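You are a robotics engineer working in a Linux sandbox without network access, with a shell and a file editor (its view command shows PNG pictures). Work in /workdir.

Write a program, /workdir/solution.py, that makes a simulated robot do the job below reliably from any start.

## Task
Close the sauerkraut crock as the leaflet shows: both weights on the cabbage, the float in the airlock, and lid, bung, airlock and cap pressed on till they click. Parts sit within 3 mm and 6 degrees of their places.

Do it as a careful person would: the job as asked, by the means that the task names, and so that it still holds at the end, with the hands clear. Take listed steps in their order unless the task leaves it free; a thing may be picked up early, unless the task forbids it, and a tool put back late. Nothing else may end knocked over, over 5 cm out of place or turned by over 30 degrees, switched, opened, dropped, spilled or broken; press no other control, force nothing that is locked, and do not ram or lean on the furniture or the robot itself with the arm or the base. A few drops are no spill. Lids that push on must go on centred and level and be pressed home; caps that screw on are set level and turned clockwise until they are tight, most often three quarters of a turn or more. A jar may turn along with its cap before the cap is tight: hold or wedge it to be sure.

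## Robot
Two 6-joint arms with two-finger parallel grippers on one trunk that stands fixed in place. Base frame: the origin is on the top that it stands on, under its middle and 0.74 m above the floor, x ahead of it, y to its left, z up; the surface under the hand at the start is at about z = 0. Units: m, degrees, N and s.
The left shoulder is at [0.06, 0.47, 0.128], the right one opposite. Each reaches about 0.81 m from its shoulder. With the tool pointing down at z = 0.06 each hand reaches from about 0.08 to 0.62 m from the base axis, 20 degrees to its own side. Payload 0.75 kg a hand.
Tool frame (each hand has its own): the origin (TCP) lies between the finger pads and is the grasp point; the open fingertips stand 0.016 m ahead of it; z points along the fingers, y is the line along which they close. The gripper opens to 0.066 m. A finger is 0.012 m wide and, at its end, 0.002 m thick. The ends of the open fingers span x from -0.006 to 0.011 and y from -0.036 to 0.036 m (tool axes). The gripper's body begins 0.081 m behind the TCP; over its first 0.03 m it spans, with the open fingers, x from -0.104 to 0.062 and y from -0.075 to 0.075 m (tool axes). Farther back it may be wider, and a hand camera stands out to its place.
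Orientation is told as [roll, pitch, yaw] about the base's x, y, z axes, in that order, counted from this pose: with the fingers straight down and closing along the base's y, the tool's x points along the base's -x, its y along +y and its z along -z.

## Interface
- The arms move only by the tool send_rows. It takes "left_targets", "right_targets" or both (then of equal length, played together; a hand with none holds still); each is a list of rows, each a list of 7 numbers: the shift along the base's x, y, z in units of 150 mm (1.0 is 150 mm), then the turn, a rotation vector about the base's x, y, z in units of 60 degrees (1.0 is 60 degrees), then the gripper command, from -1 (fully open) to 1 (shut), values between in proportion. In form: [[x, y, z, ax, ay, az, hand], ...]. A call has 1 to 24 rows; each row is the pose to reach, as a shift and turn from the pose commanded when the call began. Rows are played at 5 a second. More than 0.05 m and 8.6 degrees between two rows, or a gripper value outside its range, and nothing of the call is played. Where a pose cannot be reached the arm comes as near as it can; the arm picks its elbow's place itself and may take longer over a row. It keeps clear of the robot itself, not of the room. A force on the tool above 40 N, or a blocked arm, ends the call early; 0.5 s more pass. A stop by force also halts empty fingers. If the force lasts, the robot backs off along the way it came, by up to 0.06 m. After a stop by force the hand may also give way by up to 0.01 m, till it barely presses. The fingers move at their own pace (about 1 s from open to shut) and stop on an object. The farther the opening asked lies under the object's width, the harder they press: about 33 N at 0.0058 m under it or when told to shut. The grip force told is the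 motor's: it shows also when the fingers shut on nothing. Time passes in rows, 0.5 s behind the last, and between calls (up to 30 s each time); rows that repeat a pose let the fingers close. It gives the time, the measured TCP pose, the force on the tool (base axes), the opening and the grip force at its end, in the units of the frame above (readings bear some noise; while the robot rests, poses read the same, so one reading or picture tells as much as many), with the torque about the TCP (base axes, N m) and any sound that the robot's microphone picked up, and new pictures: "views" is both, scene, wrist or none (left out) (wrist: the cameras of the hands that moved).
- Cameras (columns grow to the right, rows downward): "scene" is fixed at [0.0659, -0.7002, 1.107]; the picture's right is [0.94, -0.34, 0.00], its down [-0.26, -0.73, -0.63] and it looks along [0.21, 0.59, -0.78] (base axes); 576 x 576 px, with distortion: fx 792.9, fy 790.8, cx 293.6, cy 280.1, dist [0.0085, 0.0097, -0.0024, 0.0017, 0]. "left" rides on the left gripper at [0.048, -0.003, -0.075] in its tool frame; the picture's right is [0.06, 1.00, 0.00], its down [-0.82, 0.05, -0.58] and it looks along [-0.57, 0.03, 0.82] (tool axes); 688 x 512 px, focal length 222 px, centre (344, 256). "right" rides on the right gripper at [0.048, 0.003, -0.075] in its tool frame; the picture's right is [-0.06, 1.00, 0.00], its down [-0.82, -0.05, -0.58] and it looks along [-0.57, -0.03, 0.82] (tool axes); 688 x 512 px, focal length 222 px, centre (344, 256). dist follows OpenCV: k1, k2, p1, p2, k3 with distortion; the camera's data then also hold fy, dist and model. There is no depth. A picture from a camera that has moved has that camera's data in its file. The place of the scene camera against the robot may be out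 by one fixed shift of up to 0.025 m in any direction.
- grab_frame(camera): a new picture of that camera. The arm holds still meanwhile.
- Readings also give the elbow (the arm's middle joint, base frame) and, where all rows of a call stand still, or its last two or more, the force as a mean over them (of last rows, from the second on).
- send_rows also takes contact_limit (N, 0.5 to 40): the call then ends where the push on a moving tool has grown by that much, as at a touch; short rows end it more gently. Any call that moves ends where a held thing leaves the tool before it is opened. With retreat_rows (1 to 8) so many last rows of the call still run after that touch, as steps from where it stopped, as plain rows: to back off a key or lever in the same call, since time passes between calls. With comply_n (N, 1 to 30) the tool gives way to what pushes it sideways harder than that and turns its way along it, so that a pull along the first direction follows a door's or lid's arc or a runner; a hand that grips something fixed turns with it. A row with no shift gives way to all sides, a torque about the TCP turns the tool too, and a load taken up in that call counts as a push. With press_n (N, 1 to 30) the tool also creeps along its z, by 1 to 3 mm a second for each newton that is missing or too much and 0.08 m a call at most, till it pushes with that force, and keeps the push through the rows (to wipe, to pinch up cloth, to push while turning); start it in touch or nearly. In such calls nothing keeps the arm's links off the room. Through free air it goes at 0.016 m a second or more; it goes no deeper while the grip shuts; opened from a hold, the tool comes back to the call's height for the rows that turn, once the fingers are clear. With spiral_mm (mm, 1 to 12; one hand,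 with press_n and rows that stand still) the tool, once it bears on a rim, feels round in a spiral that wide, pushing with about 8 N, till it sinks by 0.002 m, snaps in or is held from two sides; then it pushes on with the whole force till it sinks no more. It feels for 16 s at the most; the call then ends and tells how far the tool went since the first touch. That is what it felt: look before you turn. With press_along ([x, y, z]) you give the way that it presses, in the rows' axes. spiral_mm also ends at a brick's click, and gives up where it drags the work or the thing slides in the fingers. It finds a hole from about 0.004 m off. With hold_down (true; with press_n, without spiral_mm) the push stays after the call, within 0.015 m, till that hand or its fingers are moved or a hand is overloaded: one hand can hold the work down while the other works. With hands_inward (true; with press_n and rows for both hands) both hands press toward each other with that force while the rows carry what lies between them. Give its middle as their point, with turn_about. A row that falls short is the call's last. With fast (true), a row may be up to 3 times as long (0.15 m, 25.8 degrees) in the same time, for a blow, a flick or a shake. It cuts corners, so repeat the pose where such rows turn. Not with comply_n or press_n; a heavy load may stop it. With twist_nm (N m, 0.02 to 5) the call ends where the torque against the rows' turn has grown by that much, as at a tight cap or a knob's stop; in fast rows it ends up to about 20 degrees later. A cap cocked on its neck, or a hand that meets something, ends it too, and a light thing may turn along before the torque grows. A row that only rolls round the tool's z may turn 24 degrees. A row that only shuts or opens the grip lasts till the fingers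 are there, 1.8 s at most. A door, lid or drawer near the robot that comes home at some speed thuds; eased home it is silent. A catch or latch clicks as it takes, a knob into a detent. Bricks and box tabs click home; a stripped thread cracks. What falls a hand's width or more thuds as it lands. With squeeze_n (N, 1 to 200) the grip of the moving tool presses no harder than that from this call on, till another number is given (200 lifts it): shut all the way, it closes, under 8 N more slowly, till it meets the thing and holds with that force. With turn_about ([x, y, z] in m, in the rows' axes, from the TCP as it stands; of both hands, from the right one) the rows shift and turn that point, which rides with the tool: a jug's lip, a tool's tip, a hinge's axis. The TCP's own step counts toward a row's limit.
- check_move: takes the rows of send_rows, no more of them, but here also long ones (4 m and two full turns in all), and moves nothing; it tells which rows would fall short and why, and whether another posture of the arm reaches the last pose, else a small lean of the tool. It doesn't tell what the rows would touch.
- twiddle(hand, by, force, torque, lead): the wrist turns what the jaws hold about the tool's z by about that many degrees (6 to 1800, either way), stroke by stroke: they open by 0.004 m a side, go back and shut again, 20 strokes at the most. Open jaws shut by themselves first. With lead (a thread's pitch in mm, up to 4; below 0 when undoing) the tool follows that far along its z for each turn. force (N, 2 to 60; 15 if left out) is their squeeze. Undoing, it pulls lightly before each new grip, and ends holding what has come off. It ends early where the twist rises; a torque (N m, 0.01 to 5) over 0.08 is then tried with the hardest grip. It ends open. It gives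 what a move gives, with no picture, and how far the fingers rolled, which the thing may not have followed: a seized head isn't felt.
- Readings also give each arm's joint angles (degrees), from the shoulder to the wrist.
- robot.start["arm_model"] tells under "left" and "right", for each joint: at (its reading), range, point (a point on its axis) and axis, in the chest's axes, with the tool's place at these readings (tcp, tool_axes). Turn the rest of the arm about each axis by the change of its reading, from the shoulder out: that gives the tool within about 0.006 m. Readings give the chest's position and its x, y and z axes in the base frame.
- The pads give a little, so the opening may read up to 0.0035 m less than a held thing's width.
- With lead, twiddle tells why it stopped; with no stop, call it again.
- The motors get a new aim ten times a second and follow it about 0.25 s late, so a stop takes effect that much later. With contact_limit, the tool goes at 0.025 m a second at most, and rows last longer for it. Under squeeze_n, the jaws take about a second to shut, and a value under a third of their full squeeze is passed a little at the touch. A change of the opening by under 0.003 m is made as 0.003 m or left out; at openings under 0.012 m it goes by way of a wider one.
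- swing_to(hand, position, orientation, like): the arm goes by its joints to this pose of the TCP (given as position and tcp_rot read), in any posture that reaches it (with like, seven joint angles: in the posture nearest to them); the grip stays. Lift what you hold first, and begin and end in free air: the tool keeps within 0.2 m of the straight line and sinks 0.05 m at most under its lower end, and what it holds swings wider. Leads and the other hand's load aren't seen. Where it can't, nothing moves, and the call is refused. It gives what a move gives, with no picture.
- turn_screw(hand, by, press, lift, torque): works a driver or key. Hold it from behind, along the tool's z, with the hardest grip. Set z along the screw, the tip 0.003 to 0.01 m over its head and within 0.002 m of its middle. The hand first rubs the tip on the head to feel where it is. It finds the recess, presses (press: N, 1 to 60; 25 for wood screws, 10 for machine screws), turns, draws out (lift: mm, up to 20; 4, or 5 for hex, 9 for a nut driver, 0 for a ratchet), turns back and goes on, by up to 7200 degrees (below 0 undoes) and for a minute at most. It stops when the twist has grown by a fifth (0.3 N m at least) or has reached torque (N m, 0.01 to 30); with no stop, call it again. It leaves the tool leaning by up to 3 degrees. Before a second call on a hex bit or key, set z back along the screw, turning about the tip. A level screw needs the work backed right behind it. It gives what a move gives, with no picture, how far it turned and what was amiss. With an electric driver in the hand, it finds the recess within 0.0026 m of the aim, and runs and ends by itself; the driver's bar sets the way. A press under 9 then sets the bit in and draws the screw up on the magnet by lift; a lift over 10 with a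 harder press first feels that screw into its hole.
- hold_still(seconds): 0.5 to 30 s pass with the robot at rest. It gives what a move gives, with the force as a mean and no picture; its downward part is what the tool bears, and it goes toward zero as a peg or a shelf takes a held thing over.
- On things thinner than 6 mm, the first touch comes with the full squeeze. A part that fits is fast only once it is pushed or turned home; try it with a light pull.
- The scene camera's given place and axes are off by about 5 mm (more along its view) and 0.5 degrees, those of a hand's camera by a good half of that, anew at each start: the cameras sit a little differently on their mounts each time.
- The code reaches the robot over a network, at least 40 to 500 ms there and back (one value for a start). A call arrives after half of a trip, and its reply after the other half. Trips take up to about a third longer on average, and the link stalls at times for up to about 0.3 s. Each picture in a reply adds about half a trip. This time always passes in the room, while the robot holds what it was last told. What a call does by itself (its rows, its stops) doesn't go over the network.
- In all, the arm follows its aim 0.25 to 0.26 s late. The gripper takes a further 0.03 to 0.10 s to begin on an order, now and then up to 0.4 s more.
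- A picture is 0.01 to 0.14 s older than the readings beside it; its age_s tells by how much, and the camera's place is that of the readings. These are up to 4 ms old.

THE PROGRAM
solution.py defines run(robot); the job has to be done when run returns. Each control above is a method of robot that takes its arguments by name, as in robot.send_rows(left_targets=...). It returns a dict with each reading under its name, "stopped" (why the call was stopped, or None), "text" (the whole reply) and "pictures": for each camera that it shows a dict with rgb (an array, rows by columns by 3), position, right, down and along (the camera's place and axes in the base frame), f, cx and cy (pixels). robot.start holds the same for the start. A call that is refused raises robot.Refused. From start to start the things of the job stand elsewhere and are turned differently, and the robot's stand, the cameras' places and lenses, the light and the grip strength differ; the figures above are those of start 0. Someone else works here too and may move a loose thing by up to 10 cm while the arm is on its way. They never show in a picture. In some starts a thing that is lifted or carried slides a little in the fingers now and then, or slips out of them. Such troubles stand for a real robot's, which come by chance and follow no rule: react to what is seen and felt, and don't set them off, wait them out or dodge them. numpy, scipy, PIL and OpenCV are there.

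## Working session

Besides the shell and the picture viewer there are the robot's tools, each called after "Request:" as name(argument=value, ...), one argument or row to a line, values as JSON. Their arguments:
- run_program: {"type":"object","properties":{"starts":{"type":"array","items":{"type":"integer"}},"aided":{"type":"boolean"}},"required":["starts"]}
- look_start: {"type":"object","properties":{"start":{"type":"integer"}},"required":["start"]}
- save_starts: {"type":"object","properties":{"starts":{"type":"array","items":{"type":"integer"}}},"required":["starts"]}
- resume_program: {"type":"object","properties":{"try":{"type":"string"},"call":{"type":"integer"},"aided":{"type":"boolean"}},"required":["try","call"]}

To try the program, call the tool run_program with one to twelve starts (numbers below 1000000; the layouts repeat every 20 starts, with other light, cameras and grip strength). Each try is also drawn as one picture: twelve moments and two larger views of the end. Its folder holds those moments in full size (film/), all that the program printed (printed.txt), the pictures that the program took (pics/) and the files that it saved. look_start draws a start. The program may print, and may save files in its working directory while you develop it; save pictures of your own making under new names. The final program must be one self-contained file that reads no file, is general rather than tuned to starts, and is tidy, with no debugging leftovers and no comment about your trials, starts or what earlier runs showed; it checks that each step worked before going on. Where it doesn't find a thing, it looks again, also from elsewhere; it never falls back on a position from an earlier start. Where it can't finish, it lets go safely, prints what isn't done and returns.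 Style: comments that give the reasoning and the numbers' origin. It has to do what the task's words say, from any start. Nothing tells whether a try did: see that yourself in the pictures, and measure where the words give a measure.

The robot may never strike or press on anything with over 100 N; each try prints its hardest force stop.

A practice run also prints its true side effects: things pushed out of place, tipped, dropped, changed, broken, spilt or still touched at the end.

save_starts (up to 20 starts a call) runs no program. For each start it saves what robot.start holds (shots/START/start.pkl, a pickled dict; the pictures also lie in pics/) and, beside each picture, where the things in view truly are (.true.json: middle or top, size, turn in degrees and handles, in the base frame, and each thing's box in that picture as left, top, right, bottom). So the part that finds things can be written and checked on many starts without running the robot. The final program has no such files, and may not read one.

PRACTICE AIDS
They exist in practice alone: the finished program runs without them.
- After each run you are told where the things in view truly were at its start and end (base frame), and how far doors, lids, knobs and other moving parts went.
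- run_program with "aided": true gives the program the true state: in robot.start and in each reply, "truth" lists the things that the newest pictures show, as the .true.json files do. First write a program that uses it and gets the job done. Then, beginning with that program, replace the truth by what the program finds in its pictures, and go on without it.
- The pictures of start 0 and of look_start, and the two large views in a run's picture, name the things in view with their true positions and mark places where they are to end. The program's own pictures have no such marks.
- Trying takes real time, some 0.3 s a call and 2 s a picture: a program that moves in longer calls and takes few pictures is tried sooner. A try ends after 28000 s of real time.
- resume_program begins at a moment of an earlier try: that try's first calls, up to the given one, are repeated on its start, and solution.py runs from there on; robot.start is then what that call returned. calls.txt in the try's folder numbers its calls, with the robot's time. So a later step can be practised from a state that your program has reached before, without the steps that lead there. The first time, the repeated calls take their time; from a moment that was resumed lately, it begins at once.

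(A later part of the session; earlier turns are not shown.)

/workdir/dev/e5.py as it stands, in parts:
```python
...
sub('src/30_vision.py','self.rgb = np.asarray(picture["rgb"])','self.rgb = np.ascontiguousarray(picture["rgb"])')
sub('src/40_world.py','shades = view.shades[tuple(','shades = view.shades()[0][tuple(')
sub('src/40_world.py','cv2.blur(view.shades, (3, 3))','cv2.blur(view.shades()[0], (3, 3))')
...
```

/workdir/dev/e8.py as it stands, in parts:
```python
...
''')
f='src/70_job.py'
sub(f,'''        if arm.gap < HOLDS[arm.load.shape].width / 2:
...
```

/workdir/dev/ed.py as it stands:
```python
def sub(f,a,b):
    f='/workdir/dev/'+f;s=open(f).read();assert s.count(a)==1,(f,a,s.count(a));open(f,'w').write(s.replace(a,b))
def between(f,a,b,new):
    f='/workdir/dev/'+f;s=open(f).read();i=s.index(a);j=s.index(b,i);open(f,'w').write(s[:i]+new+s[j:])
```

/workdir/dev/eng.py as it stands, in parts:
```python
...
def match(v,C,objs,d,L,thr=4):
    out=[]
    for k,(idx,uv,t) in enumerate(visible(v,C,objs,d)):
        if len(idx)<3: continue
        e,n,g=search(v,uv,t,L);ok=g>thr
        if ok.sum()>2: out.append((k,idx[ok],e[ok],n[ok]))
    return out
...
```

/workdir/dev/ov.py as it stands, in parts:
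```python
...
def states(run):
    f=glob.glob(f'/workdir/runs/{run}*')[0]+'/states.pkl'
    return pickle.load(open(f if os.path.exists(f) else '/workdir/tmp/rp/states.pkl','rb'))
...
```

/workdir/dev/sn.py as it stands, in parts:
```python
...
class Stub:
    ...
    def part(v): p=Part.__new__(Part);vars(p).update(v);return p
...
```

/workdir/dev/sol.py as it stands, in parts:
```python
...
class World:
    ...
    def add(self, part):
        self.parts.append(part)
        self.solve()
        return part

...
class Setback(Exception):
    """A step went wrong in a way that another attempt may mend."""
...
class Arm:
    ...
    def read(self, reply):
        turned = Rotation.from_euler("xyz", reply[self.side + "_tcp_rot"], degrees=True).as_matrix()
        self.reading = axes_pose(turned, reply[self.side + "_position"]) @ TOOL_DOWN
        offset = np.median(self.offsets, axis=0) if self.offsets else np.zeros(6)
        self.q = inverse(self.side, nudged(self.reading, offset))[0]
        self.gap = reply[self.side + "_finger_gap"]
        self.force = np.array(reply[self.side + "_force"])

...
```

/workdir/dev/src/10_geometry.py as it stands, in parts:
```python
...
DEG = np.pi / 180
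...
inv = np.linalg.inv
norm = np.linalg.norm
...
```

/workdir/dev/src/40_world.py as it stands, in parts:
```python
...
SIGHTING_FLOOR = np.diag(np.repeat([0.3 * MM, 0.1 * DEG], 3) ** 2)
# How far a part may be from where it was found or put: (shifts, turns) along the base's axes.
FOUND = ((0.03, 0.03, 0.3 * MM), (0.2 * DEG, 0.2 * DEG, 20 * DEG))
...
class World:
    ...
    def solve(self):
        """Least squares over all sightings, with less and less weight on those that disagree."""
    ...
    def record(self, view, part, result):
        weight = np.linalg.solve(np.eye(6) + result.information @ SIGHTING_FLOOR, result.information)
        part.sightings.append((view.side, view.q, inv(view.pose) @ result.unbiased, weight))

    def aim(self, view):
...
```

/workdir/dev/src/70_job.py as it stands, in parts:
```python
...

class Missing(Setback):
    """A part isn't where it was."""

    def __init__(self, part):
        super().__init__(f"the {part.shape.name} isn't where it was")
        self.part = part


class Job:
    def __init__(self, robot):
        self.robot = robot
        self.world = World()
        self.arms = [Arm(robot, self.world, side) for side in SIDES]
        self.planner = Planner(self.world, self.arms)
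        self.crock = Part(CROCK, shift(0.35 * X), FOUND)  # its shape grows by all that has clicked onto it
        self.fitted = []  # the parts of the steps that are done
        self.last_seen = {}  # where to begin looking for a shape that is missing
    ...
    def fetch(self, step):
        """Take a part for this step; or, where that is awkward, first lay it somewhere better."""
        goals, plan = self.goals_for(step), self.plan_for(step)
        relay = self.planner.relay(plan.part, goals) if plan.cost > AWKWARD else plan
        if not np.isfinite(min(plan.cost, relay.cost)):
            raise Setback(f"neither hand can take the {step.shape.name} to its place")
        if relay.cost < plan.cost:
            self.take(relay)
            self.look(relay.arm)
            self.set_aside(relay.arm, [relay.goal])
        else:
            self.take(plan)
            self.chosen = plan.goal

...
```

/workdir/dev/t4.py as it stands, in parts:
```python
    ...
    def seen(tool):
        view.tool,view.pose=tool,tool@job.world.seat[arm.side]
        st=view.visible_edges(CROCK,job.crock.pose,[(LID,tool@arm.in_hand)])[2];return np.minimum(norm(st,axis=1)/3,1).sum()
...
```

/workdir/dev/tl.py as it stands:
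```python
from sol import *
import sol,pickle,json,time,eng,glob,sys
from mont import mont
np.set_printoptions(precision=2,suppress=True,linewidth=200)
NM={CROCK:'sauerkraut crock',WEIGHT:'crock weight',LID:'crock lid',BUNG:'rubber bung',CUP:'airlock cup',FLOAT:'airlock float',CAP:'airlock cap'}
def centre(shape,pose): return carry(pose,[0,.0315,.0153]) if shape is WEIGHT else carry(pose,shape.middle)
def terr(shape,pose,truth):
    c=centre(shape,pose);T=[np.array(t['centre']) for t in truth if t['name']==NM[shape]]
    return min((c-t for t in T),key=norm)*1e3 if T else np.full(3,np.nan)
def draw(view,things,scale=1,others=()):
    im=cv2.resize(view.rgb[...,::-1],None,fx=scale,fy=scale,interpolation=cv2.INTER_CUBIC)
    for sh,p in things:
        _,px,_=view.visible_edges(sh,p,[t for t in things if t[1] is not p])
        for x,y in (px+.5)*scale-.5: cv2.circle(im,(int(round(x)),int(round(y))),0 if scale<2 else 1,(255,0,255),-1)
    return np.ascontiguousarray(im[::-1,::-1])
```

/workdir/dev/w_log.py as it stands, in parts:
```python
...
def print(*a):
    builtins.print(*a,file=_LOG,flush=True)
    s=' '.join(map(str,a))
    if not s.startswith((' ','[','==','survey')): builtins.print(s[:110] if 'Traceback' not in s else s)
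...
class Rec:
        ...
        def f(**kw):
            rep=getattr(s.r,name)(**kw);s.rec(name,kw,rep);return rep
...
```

```bash
cd /workdir/dev; python - <<'E'
from ed import *
sub('src/40_world.py','''        weight = np.linalg.solve(np.eye(6) + result.information @ SIGHTING_FLOOR, result.information)
        part.sightings.append((view.side, view.q, inv(view.pose) @ result.unbiased, weight))
''','''        seen = inv(view.pose) @ result.unbiased
        ray = part.shape.middle - inv(seen)[:3, 3]
        farther = np.r_[ray * BLUR * norm(ray) / (view.focal * part.shape.radius), 0, 0, 0]
        floor = SIGHTING_FLOOR + np.outer(farther, farther)
        weight = np.linalg.solve(np.eye(6) + result.information @ floor, result.information)
        part.sightings.append((view.side, view.q, seen, weight))
''')
sub('src/40_world.py','''# How far a part may be from where it was found or put''','''# Pixels by which blur moves a whole outline in or out, so that the part seems nearer or farther.
BLUR = 0.3
# How far a part may be from where it was found or put''')
between('src/70_job.py','class Missing(Setback):','class Job:','''class Missing(Setback):
    """A part has to be looked for afresh."""

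    def __init__(self, part, why="isn't where it was"):
        super().__init__(f"the {part.shape.name} {why}")
        self.part = part


''')
sub('src/70_job.py','''            raise Setback(f"neither hand can take the {step.shape.name} to its place")
''','''            # More pictures may show that there is room after all.
            raise Missing(plan.part, "lies where neither hand can take it to its place")
''')
E
./build.sh w_log.py; python ov.py 029_start367 229,243,229r 3 1.0; grep -h "insert" ../runs/02[5-9]*/detail.txt | awk '{print $3, $NF}' | sort | awk '{a[$1]=a[$1]" "$2} END{for(k in a) print k, a[k]}'
```

```text
bung  14 15 15 15 15 15 15 15 15 15 15 15 15 15 15 15 15 15 15 15 15 16 16 16 22 22 22 22 22 22 22 22 22 22 22 22 22 23 23 23 23 23 29 30 30 30 30 30 31 37 37 37 37 39 46 8 8
cap  14 15 15 15 15 15 15 15 15 16 16 21 22 22 22 22 22 22 22 22 22 22 22 22 23 23 23 29 29 29 29 30 30 30 32 36 36 36 36 37 37 37 38 44 51 51 54 7 7 7 7 7 8 81 82
weight  0 0 0 0 0 0 0 0 0 0 0 0 0 0 0 0 1 1 1 1 1 1 1 1 10 10 10 10 10 10 10 10 10 10 10 10 10 10 10 10 10 10 10 10 10 10 10 10 10 10 10 10 10 10 10 10 10 10 10 10 10 10 10 10 11 12 18 19 19 19 19 19 19 19 19 19 19 19 20 20 20 20 20 20 28 29 29 29 29 30 30 30 30 30 30 30 30 30 30 30 30 9 9 9 9 9 9 9 9 9 9 9 9 9 9 9 9 9 9 9
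lid  0 0 0 0 0 1 10 10 10 10 10 10 10 10 10 10 10 10 10 10 10 10 10 10 10 10 10 10 10 20 20 20 20 20 20 20 20 20 20 20 29 29 30 30 30 30 30 30 31 40 40 40 50 50 50 50 50 9 9 9 9 9
airlock  37 44 45 45 45 45 45 45 45 45 45 45 45 45 46 51 52 52 52 52 52 52 52 53 53 53 53 54 75 75 75 81 81 82 82 82 82 82 82 82 82 82 82 82 82 82 83 83 83 83 83 83 83 83 90 90 90 90 90
float  14 15 15 16 16 16 16 16 16 16 16 16 16 22 23 23 23 23 23 23 23 23 23 23 24 24 24 24 30 30 30 30 30 30 30 31 31 31 31 31 31 31 32 33 37 38 39 39 39 39 44 44 45 45 46 52
```

View /workdir/tmp/m.png

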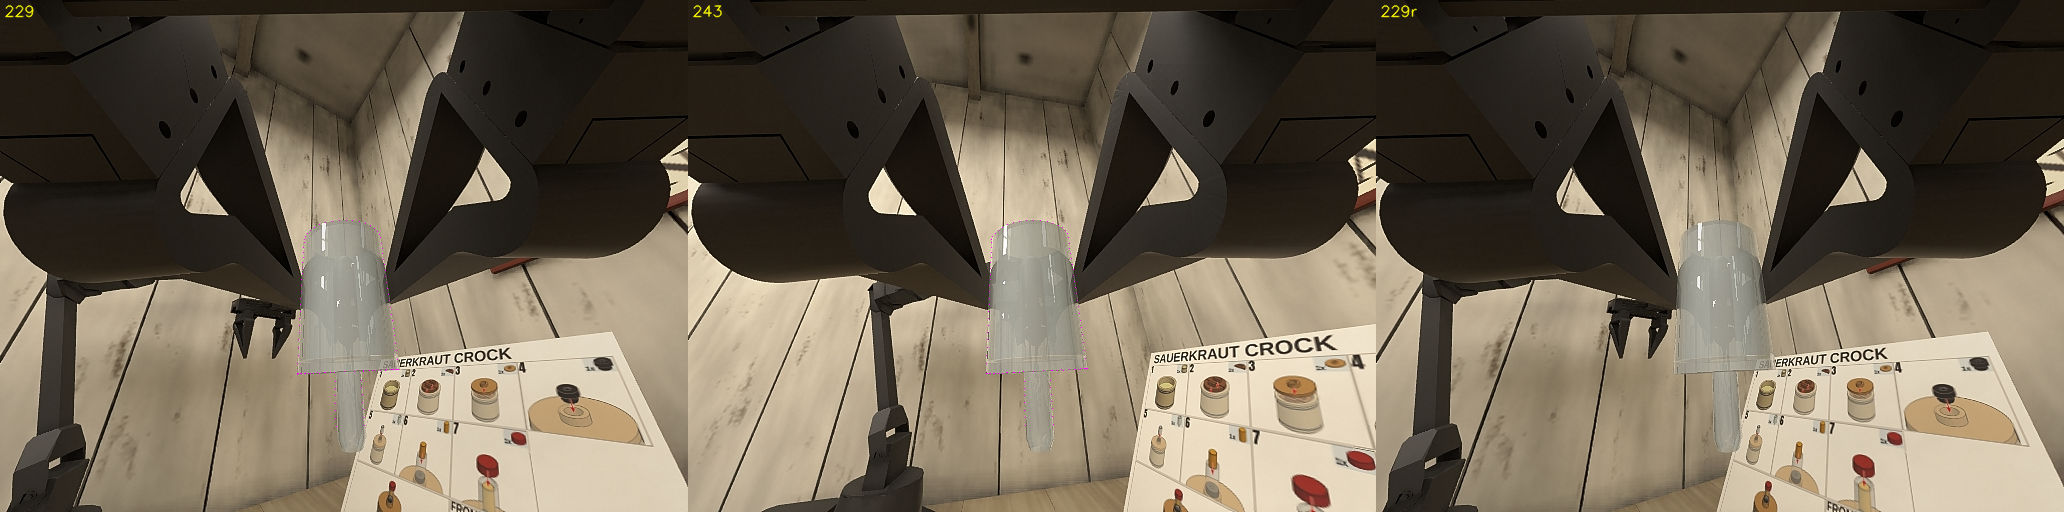

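```bash
cd /workdir/dev; cat > v6.py <<'E'
from sn import *
import ov,os,re
A=[]
for r in sorted(glob.glob('/workdir/runs/02[5-9]*')+glob.glob('/workdir/runs/03*')):
    if not os.path.exists(r+'/states.pkl'): continue
    t=open(r+'/detail.txt').read().split('\n');run=r.split('/')[-1];S=ov.states(run)
    for k,l in enumerate(t):
        m=re.match(r'\[(\d+)\].*crock err\[(.*?)\].*sup (\S+) \| held (\w+) err\[(.*?)\]',l)
        if not m: continue
        i=int(m.group(1));st=[S[q] for q in S if q[0]==i]
        if not st: continue
        st=st[0];f=[x[2] for x in st['things'] if x[0].startswith('crock')][0]
        e=np.array(m.group(5).split(),float)-np.array(m.group(2).split(),float)
        A.append((m.group(4),t[k-1].startswith('=='),np.arccos(-st['pose'][2,2])/DEG,f[1] if f else 0,f[0] if f else 0,norm(e[:2])))
for nm in ('airlock','cap','bung','float','weight'):
    for lo in range(0,130,10):
        for first in (True,False):
            a=np.array([x[2:] for x in A if x[0]==nm and x[1]==first and lo<=x[2]<lo+10])
            if len(a) and (lo>=70 or nm=='airlock'): print(nm,lo,'hover' if first else 'near ',len(a),'seen',a[:,1].min().round(),a[:,1].mean().round(),'sup',a[:,2].min().round(2),'err',a[:,3].mean().round(1),a[:,3].max().round(1))
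E
python v6.py
```

```text
airlock 10 hover 5 seen 102.0 106.0 sup 0.65 err 1.4 2.2
airlock 10 near  5 seen 95.0 99.0 sup 0.67 err 0.9 1.4
airlock 30 near  2 seen 129.0 129.0 sup 0.92 err 0.9 1.1
airlock 40 hover 22 seen 146.0 178.0 sup 0.82 err 1.3 2.5
airlock 40 near  20 seen 118.0 153.0 sup 0.78 err 1.0 1.9
airlock 50 hover 5 seen 151.0 154.0 sup 0.89 err 1.3 2.0
airlock 50 near  5 seen 132.0 134.0 sup 0.85 err 1.2 1.5
airlock 70 hover 5 seen 120.0 152.0 sup 0.85 err 0.8 1.3
airlock 70 near  12 seen 174.0 185.0 sup 0.79 err 0.9 1.0
airlock 80 hover 15 seen 73.0 123.0 sup 0.83 err 1.0 2.1
airlock 80 near  8 seen 150.0 172.0 sup 0.82 err 0.8 1.3
airlock 110 hover 2 seen 0.0 0.0 sup 0.0 err 1.0 1.4
cap 70 hover 9 seen 139.0 198.0 sup 0.89 err 1.5 1.9
cap 70 near  9 seen 188.0 202.0 sup 0.87 err 1.4 2.1
cap 80 hover 3 seen 101.0 111.0 sup 0.86 err 3.3 4.5
cap 80 near  5 seen 134.0 174.0 sup 0.77 err 3.1 4.2
bung 70 hover 3 seen 162.0 165.0 sup 0.81 err 1.9 2.8
bung 70 near  3 seen 131.0 133.0 sup 0.84 err 1.2 1.8
bung 80 hover 1 seen 158.0 158.0 sup 0.84 err 1.4 1.4
bung 80 near  1 seen 142.0 142.0 sup 0.96 err 1.3 1.3
float 70 hover 3 seen 86.0 103.0 sup 0.97 err 1.4 2.3
float 70 near  5 seen 112.0 148.0 sup 0.93 err 1.3 2.0
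float 80 hover 3 seen 79.0 90.0 sup 0.99 err 1.4 1.8
float 80 near  1 seen 134.0 134.0 sup 0.96 err 0.6 0.6
```

```bash
cd /workdir/dev; cat > v7.py <<'E'
from sn import *
import ov,os,re
np.set_printoptions(precision=2,suppress=True,linewidth=200)
D={}
for r in sorted(glob.glob('/workdir/runs/02[5-9]*')+glob.glob('/workdir/runs/03*')):
    if not os.path.exists(r+'/states.pkl'): continue
    t=open(r+'/detail.txt').read().split('\n');run=r.split('/')[-1];S=ov.states(run);seen=set()
    for k,l in enumerate(t):
        m=re.match(r'\[(\d+)\].*crock err\[(.*?)\].*sup (\S+) \| held (\w+) err\[(.*?)\]',l)
        if not m or t[k-1].startswith('=='): continue
        i=int(m.group(1));st=[S[q] for q in S if q[0]==i][0];nm=m.group(4)
        if nm in seen and nm!='weight':
            print('probe',run,nm,l[l.index('held'):][:60]);continue
        seen.add(nm)
        e=np.array(m.group(5).split(),float)-np.array(m.group(2).split(),float)
        ac=st['tool'][:3,1]*[1,1,0];ac/=norm(ac);al=np.cross(ac,Z);F=np.array([al,ac,Z])
        if al@(st['carried'][0][1][:3,3]-st['pose'][:3,3])<0: F[0]*=-1
        D.setdefault(nm,[]).append(np.r_[F@e,np.arccos(-st['pose'][2,2])/DEG])
for k,v in D.items():
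    v=np.array(v);print(k,len(v),v.mean(0),v.std(0),abs(v).max(0))
v=np.array(D['cap']);print(v[np.argsort(v[:,3])].round(1).tolist())
E
python v7.py
```

```text
probe 026_start338 cap held cap err[-6.7  0.9 -1. ] tilt 3.1/1 sup 0.80 slid [ 0.1 
probe 027_start304 cap held cap err[ 0.8 -1.9  0.8] tilt 0.1/180 sup 0.83 slid [ 0.
probe 027_start304 cap held cap err[ 0.7 -2.2  1.3] tilt 0.5/178 sup 0.99 slid [-0.
probe 027_start304 cap held cap err[ 0.4 -2.2  0.7] tilt 0.4/179 sup 0.99 slid [-0.
probe 027_start304 cap held cap err[ 0.7 -2.4  1.4] tilt 0.3/179 sup 0.99 slid [-0.
probe 027_start304 cap held cap err[ 1.3 -2.   1.1] tilt 0.3/179 sup 0.99 slid [-0.
probe 027_start304 cap held cap err[ 0.6 -2.1  1.1] tilt 0.2/179 sup 0.99 slid [ 0.
probe 027_start304 cap held cap err[ 0.4 -3.  -0.9] tilt 1.1/2 sup 0.95 slid [ 0.1 
probe 027_start305 float held float err[-0.5 -2.1  0.2] tilt 0.4/179 sup 0.87 slid [ 
probe 027_start305 float held float err[-0.2 -2.5 -0.1] tilt 0.2/1 sup 0.99 slid [-0.
probe 027_start336 cap held cap err[ 3.2 -0.8  0.1] tilt 0.3/180 sup 1.00 slid [-0.
probe 027_start336 cap held cap err[ 3.3 -0.   0.1] tilt 0.2/179 sup 1.00 slid [ 0.
probe 027_start336 cap held cap err[ 3.2 -0.7  0.3] tilt 0.2/179 sup 1.00 slid [0.1
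probe 027_start336 cap held cap err[ 3.1 -0.6  0.3] tilt 0.1/178 sup 0.98 slid [-0.
probe 027_start336 cap held cap err[ 3.5 -0.2 -0.7] tilt 0.6/1 sup 0.91 slid [-0.  
probe 028_start373 float held float err[-2.1  2.6 -1.8] tilt 0.6/8 sup 1.00 slid [ 0.
probe 028_start374 float held float err[-5.3  6.   1.6] tilt 0.7/1 sup 0.99 slid [-0.
probe 029_start398 cap held cap err[-5.1  2.7 -1.7] tilt 0.2/1 sup 0.74 slid [ 0. -
weight 113 [-0.05 -0.05 -0.76 42.85] [ 0.75  0.75  0.49 12.62] [ 2.05  1.95  2.2  65.26]
bung 52 [ 0.03  0.21  0.67 49.5 ] [ 0.54  0.75  0.45 16.75] [ 1.1   1.58  1.7  81.05]
airlock 52 [-0.43 -0.14  0.79 57.94] [ 0.55  0.73  0.41 21.24] [ 1.45  1.53  1.9  87.06]
float 51 [-0.1   0.55  0.38 45.63] [ 0.92  0.88  1.37 25.3 ] [ 2.54  2.41  6.3  79.92]
cap 49 [ 0.93  0.12 -1.01 56.36] [ 0.9   0.8   0.49 16.91] [ 4.18  2.23  2.   88.47]
[[0.8, -0.1, -1.0, 12.9], [-0.7, -0.3, 0.0, 13.2], [0.4, -0.1, -1.6, 19.7], [0.4, -0.2, -0.1, 20.6], [1.1, -2.2, -1.1, 26.9], [0.2, -0.8, -0.8, 41.5], [2.0, 0.3, -0.7, 41.7], [1.8, -0.7, -0.6, 42.0], [0.8, -1.4, -1.4, 42.5], [0.3, 1.5, -0.6, 49.0], [1.0, 1.0, -1.1, 49.3], [0.6, 1.0, -1.7, 49.3], [0.9, -0.3, -1.5, 49.4], [0.7, 0.3, -1.0, 49.6], [2.1, -0.5, -1.4, 49.7], [0.9, -0.3, -0.7, 50.3], [1.9, 0.2, -1.6, 50.5], [0.3, 0.6, -1.0, 56.5], [1.3, 1.1, -2.0, 56.5], [1.4, 1.4, -0.8, 56.7], [0.5, -0.0, 0.2, 56.8], [0.1, 0.6, -1.6, 56.9], [0.6, -0.4, -1.5, 56.9], [0.1, 1.0, -1.4, 57.0], [0.4, 0.7, -1.7, 57.0], [0.7, -0.8, -1.0, 57.0], [0.3, 0.2, -0.9, 57.2], [-0.6, -0.7, -1.4, 57.3], [-0.3, -0.2, -1.0, 57.8], [0.3, -0.7, -1.4, 62.0], [2.0, 0.4, -1.1, 63.2], [1.1, 0.3, -0.6, 63.6], [0.7, 1.0, -0.9, 63.9], [1.1, 1.8, -1.4, 64.0], [-0.3, -0.4, -0.7, 64.1], [0.4, 0.1, -1.3, 64.2], [1.4, 0.9, -1.7, 64.6], [1.3, 0.0, -0.6, 70.5], [0.6, 1.0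, -0.6, 70.8], [1.2, 0.2, -0.5, 71.1], [0.9, -0.3, -0.6, 71.1], [0.3, -0.7, -0.6, 71.3], [2.0, 0.7, -0.8, 71.5], [1.6, 0.8, -1.3, 71.7], [0.4, -1.4, -1.0, 72.1], [1.1, 1.2, -0.1, 79.0], [3.3, 0.3, -1.3, 85.2], [2.2, -0.2, -0.6, 87.6], [4.2, -0.3, -1.6, 88.5]]
```

```bash
cd /workdir/dev; ls; wc -l src/*.py; cat build.sh; cat src/60_plan.py
```

```text
a1.py
a2.py
a3.py
build.sh
c1.py
c2.py
c3.py
d1.py
d2.py
d3.py
d4.py
e1.py
e2.py
e3.py
e4.py
e5.py
e6.py
e7.py
e8.py
ed.py
eng.py
f1.py
f2.py
h1.py
h2.py
h3.py
hh.py
j1.py
j2.py
j3.py
j4.py
k1.py
k2.py
k3.py
k4.py
k5.py
k6.py
k7.py
k8.py
kin.py
kin0.py
lf.py
lg.sh
m1.py
m2.py
m3.py
m4.py
m5.py
m6.py
mont.py
ov.py
p1.py
plot.py
r1.py
r2.py
r3.py
replay.py
rp2.py
s1.py
s2.py
sn.py
sol.py
src
src_v1
src_v2
src_v3
src_v4
src_v5
src_v6
sv.py
t1.py
t2.py
t3.py
t4.py
t5.py
t6.py
t7.py
t8.py
tl.py
u1.py
u10.py
u2.py
u3.py
u4.py
u5.py
u6.py
u7.py
u8.py
u9.py
unused.py
v1.py
v2.py
v3.py
v4.py
v5.py
v6.py
v7.py
w_drop.py
w_e3.py
w_e4.py
w_e5.py
w_e6.py
w_log.py
wend.py
wl.py
wl2.py
wt.py
xlib.py
xlib2.py
z1.py
z2.py
  207 src/10_geometry.py
  186 src/20_shapes.py
  281 src/30_vision.py
  302 src/40_world.py
  193 src/50_arm.py
  169 src/60_plan.py
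  547 src/70_job.py
 1885 total
#!/bin/bash
cd /workdir/dev; cat src/*.py > sol.py
if [ "$1" = final ]; then cp sol.py ../solution.py; elif [ -n "$1" ]; then cat sol.py "$@" > ../solution.py; fi


# ---------------------------------------------------------------------------
# Planning: which hand takes a part how, and by which way it gets there.
# ---------------------------------------------------------------------------
# The spot on the pads that bears on a part, and how far the pads' corners reach beyond it.
PAD = FINGER_MIDDLE + Z * 0.012
PAD_AHEAD, PAD_ASIDE = FINGER_TIP - PAD[2], 5.5 * MM
SPINS = turn(2, np.arange(-180, 180, 10) * DEG)
HOVER = 0.05
RELEASE = 0.01  # how much wider than the part the fingers open to let it go
CRACK = 3.2 * MM  # just over the least change of the opening that the gripper makes
# The mast between the arms, as (x, y, z, radius).
MAST = np.array([(-0.2 * z, 0, z, 0.05) for z in np.arange(0, 0.5, 0.04)])
FINGER_BALLS, HAND_BALLS = 12, len(hand_balls(0))

# A way to hold a part: the width that is gripped, the gap to come with, the squeeze in N, and
# the tool's poses in the part's frame.
Hold = namedtuple("Hold", "width opening squeeze grasps")
Plan = namedtuple("Plan", "cost part arm hold grasp goal")


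def spins_of(shape):
    return SPINS if shape.round else np.eye(4)[None]


def across(shape, lowest):
    """Grasps at every lean about the line on which the fingers close, with their tips down to this height."""
    leans = (np.arange(-50, 51, 10) if shape in (WEIGHT, LID) else np.arange(-180, 180, 7.5)) * DEG
    corner = PAD_AHEAD * abs(np.cos(leans)) + PAD_ASIDE * abs(np.sin(leans))
    # Taken from below, a part stands on its top, and the tips have to stay off the table.
    heights = np.minimum(lowest + corner, np.where(abs(leans) > np.pi / 2, shape.height - 3 * MM - corner, np.inf))
    poses = aimed(np.outer(heights, Z) + shape.middle * Y, 0, leans) @ shift(-PAD)
    if shape.round:
        return poses
    return np.vstack([poses, shift(shape.middle) @ turn(2, np.pi) @ shift(-shape.middle) @ poses])


# The fingertips stay 2 to 3 mm above what lies below them.  The rubber and
# the thin plastic are held lightly, so that they keep their shape.
HOLDS = {shape: Hold(width * MM, opening * MM, squeeze, across(shape, lowest * MM))
         for shape, width, opening, squeeze, lowest in [
             (WEIGHT, 12, 27, FULL_SQUEEZE, 17.5), (LID, 46, 66, FULL_SQUEEZE, 22.5), (BUNG, 36, 60, 9, 18),
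             (CUP, 37, 54, 14, 46), (FLOAT, 23, 50, 12, 26), (CAP, 44, 66, 14, 3)]}
# An airlock that lies crosswise at the end of the arm's reach can still be
# fetched by the two ends of its barrel, with the fingertips just short of the stem.
BY_ENDS = Hold(55 * MM, OPEN_GAP, 14,
               shift(BARREL) @ turn(0, [np.pi / 2, -np.pi / 2]) @ shift(-PAD - Z * (7 * MM + PAD_AHEAD)))


class Planner:
    def __init__(self, world, arms):
        self.world, self.arms = world, arms
        self.shunned = []  # tool poses at which something went wrong

    def other(self, arm):
        return self.arms[1 - self.arms.index(arm)]

    def parked(self, arm):
        """Out at the arm's own side, high enough to be over everything, looking across the table."""
        out = np.sign(SHOULDER[arm.side][1])
        return self.world.joints(arm.side, aimed([0.32, out * 0.45, 0.29], -out * 70 * DEG, 0))[0]

    def room_for(self, points, but=()):
        """Distance from points to the table and to all that stands on it."""
        room = np.minimum(points[..., 2], self.world.room_at(points))
        for part in self.world.parts:
            if part not in but:
                room = np.minimum(room, part.shape.distance(carry(inv(part.pose), points)))
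        return room

    def clearance(self, arm, q, gap, other_q, but=()):
        """The least room around the arm.  All but the fingers' ends count as 5 mm thicker."""
        centres, radii = self.world.balls(arm.side, q, gap)
        radii = radii + 5 * MM * (np.arange(len(radii)) >= FINGER_BALLS)
        room = np.minimum(centres[..., 1] - self.world.walls[0], self.world.walls[1] - centres[..., 1]) + 5 * MM
        room[..., :HAND_BALLS] = np.minimum(room[..., :HAND_BALLS], self.room_for(centres[..., :HAND_BALLS, :], but))
        others, sizes = self.world.balls(self.other(arm).side, other_q, OPEN_GAP)
        for *centre, size in np.vstack([np.c_[others, sizes][FINGER_BALLS:], MAST]):
            room = np.minimum(room, norm(centres - centre, axis=-1) - size)
        return (room - radii).min(-1)

    def effort(self, arm, tools, gap, but=()):
        """How awkward it is to come down to these tool poses; infinite where it can't be done."""
        q, span = self.world.joints(arm.side, np.stack([tools, raised(tools, HOVER)]))
        spare = np.minimum(q - Q_LOW, Q_HIGH - q).min((0, -1))
        stretch = FULL_REACH - span.max(0)
        # Jaws that aren't level would meet a lying part one before the other.
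        askew, lean = tools[..., 2, 1], lean_of(tools @ TOOL_DOWN)
        possible = (spare > 0) & (stretch > 0.01) & (abs(askew) < 0.36) & (lean < 100 * DEG)
        room = np.full(possible.shape, -1.0)
        room[possible] = self.clearance(arm, q[:, possible], gap, self.parked(self.other(arm)), but).min(0)
        # The forearm's roll is the softest joint, so the tool should lean in the arm's plane.
        cost = (0.02 / np.maximum(stretch, 0.01) + np.exp(-spare / (5 * DEG)) + 3 * np.sin(q[0, ..., 3]) ** 2
                + 0.05 * q[0, ..., 5] ** 2 + lean**2 + 200 * askew**2 + 3 * np.exp(-np.maximum(room, 0) / 0.004))
        for tool in self.shunned:
            near = norm(tools[..., :3, 3] - tool[:3, 3], axis=-1) < 0.08
            cost = cost + 2 * near * np.exp(-norm(tools[..., :3, :3] - tool[:3, :3], axis=(-2, -1)) ** 2 / 0.4)
        return np.where(room > 0, cost, np.inf)

    def efforts(self, part, pose, hold, gap):
        """The effort for each arm, each turn about a round part's axis and each grasp, with the part at a pose."""
        tools = pose @ spins_of(part.shape)[:, None] @ hold.grasps
        return np.array([self.effort(arm, tools, gap, [part]) for arm in self.arms])

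    def plans(self, part, hold, goals):
        """For each goal, the best plan to take the part there."""
        taking, plans = self.efforts(part, part.pose, hold, hold.opening), []
        for goal in goals:
            costs = taking.min(1) + self.efforts(part, goal, hold, hold.width + RELEASE).min(1)
            arm, grasp = np.unravel_index(costs.argmin(), costs.shape)
            spin = spins_of(part.shape)[taking[arm, :, grasp].argmin()]
            plans.append(Plan(costs.min(), part, self.arms[arm], hold, spin @ hold.grasps[grasp], goal))
        return plans

    def spare_places(self, part):
        """Poses in which the part could be laid on bare table, with room for the fingers around it."""
        spots = TABLE[::7, ::7][self.world.bare[::7, ::7]]
        spots = spots[(spots[:, 0] > 0.15) & (spots[:, 0] < 0.55) & (abs(spots[:, 1]) < 0.45)]
        room = self.world.room_at(spots)
        for other in self.world.parts:
            if other is not part:
                room = np.minimum(room, norm((spots - other.middle)[:, :2], axis=1) - other.shape.radius)
        spots = spots[np.argsort(-room)[:max(3, np.count_nonzero(room > max(part.shape.radius, 0.04) + 0.04))]][:24]
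        # A part that has tipped over may take several moves to right; none of them tips it further.
        usual, *fallen = RESTS[part.shape]
        rests = [usual] + [rest for rest in fallen if lean_of(rest) < lean_of(part.pose) + 45 * DEG]
        return np.array([shift(spot) @ spin @ rest for rest in rests for spot in spots
                         for spin in (SPINS[::4] if lies(rest) or not part.shape.round else SPINS[:1])])

    def relay(self, part, goals):
        """The plan to lay the part where it is best taken anew, for one of the goals; its cost is that of both ways."""
        usual, places, plans = HOLDS[part.shape], self.spare_places(part), []

        def efforts(poses, hold, gap):
            return np.array([self.efforts(part, pose, hold, gap).min(1) for pose in poses])

        stopping = efforts(places, usual, usual.opening)
        onwards = (stopping + efforts(goals, usual, usual.width + RELEASE).min(0)).min((1, 2))
        for hold in [usual, BY_ENDS] if part.shape is CUP and lies(part.pose) else [usual]:
            # The usual hold is the surer one.
            laying = stopping if hold is usual else efforts(places, hold, hold.opening) + 5
            costs = (efforts([part.pose], hold, hold.opening) + laying).min((1, 2)) + onwards
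            plans.append(self.plans(part, hold, [places[costs.argmin()]])[0]._replace(cost=costs.min()))
        return min(plans, key=lambda plan: plan.cost)

    def route(self, arm, end):
        """Joint angles for a way up, across and down: the lowest with room to spare."""
        ends = np.array([arm.q, end])
        tools = self.world.tool(arm.side, ends)
        far = norm(tools[0, :3, 3] - tools[1, :3, 3]) > 0.08
        best = None
        for height in ([] if far else [0.0]) + [0.17, 0.21, 0.25, 0.29, 0.33]:
            tops = shift(np.outer(np.maximum(height - tools[:, 2, 3], 0), Z)) @ tools
            path = [ends[0], *np.clip(self.world.joints(arm.side, tops)[0], Q_LOW, Q_HIGH), ends[1]]
            q = arm.off_walls(densely(path, 2 * DEG))
            room = self.clearance(arm, q, arm.gap, self.other(arm).q)
            along = self.world.tool(arm.side, q)
            if arm.load:
                outline = carry(along @ arm.in_hand, np.vstack(arm.load.shape.pieces)[::3])
                room = np.minimum(room, self.room_for(outline).min(-1))
            # Near its ends the way can't have more room than they have.
            gone = norm(along[:, None, :3, 3] - tools[:, :3, 3], axis=-1)
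            shortfall = (np.minimum(0.04 if arm.load else 0.03, (room[[0, -1]] + 0.25 * gone).min(1)) - room).max()
            if best is None or shortfall < best[0] - 2 * MM:
                best = shortfall, room.min(), path
            if shortfall < 3 * MM:
                break
        return best[2][1:]
```

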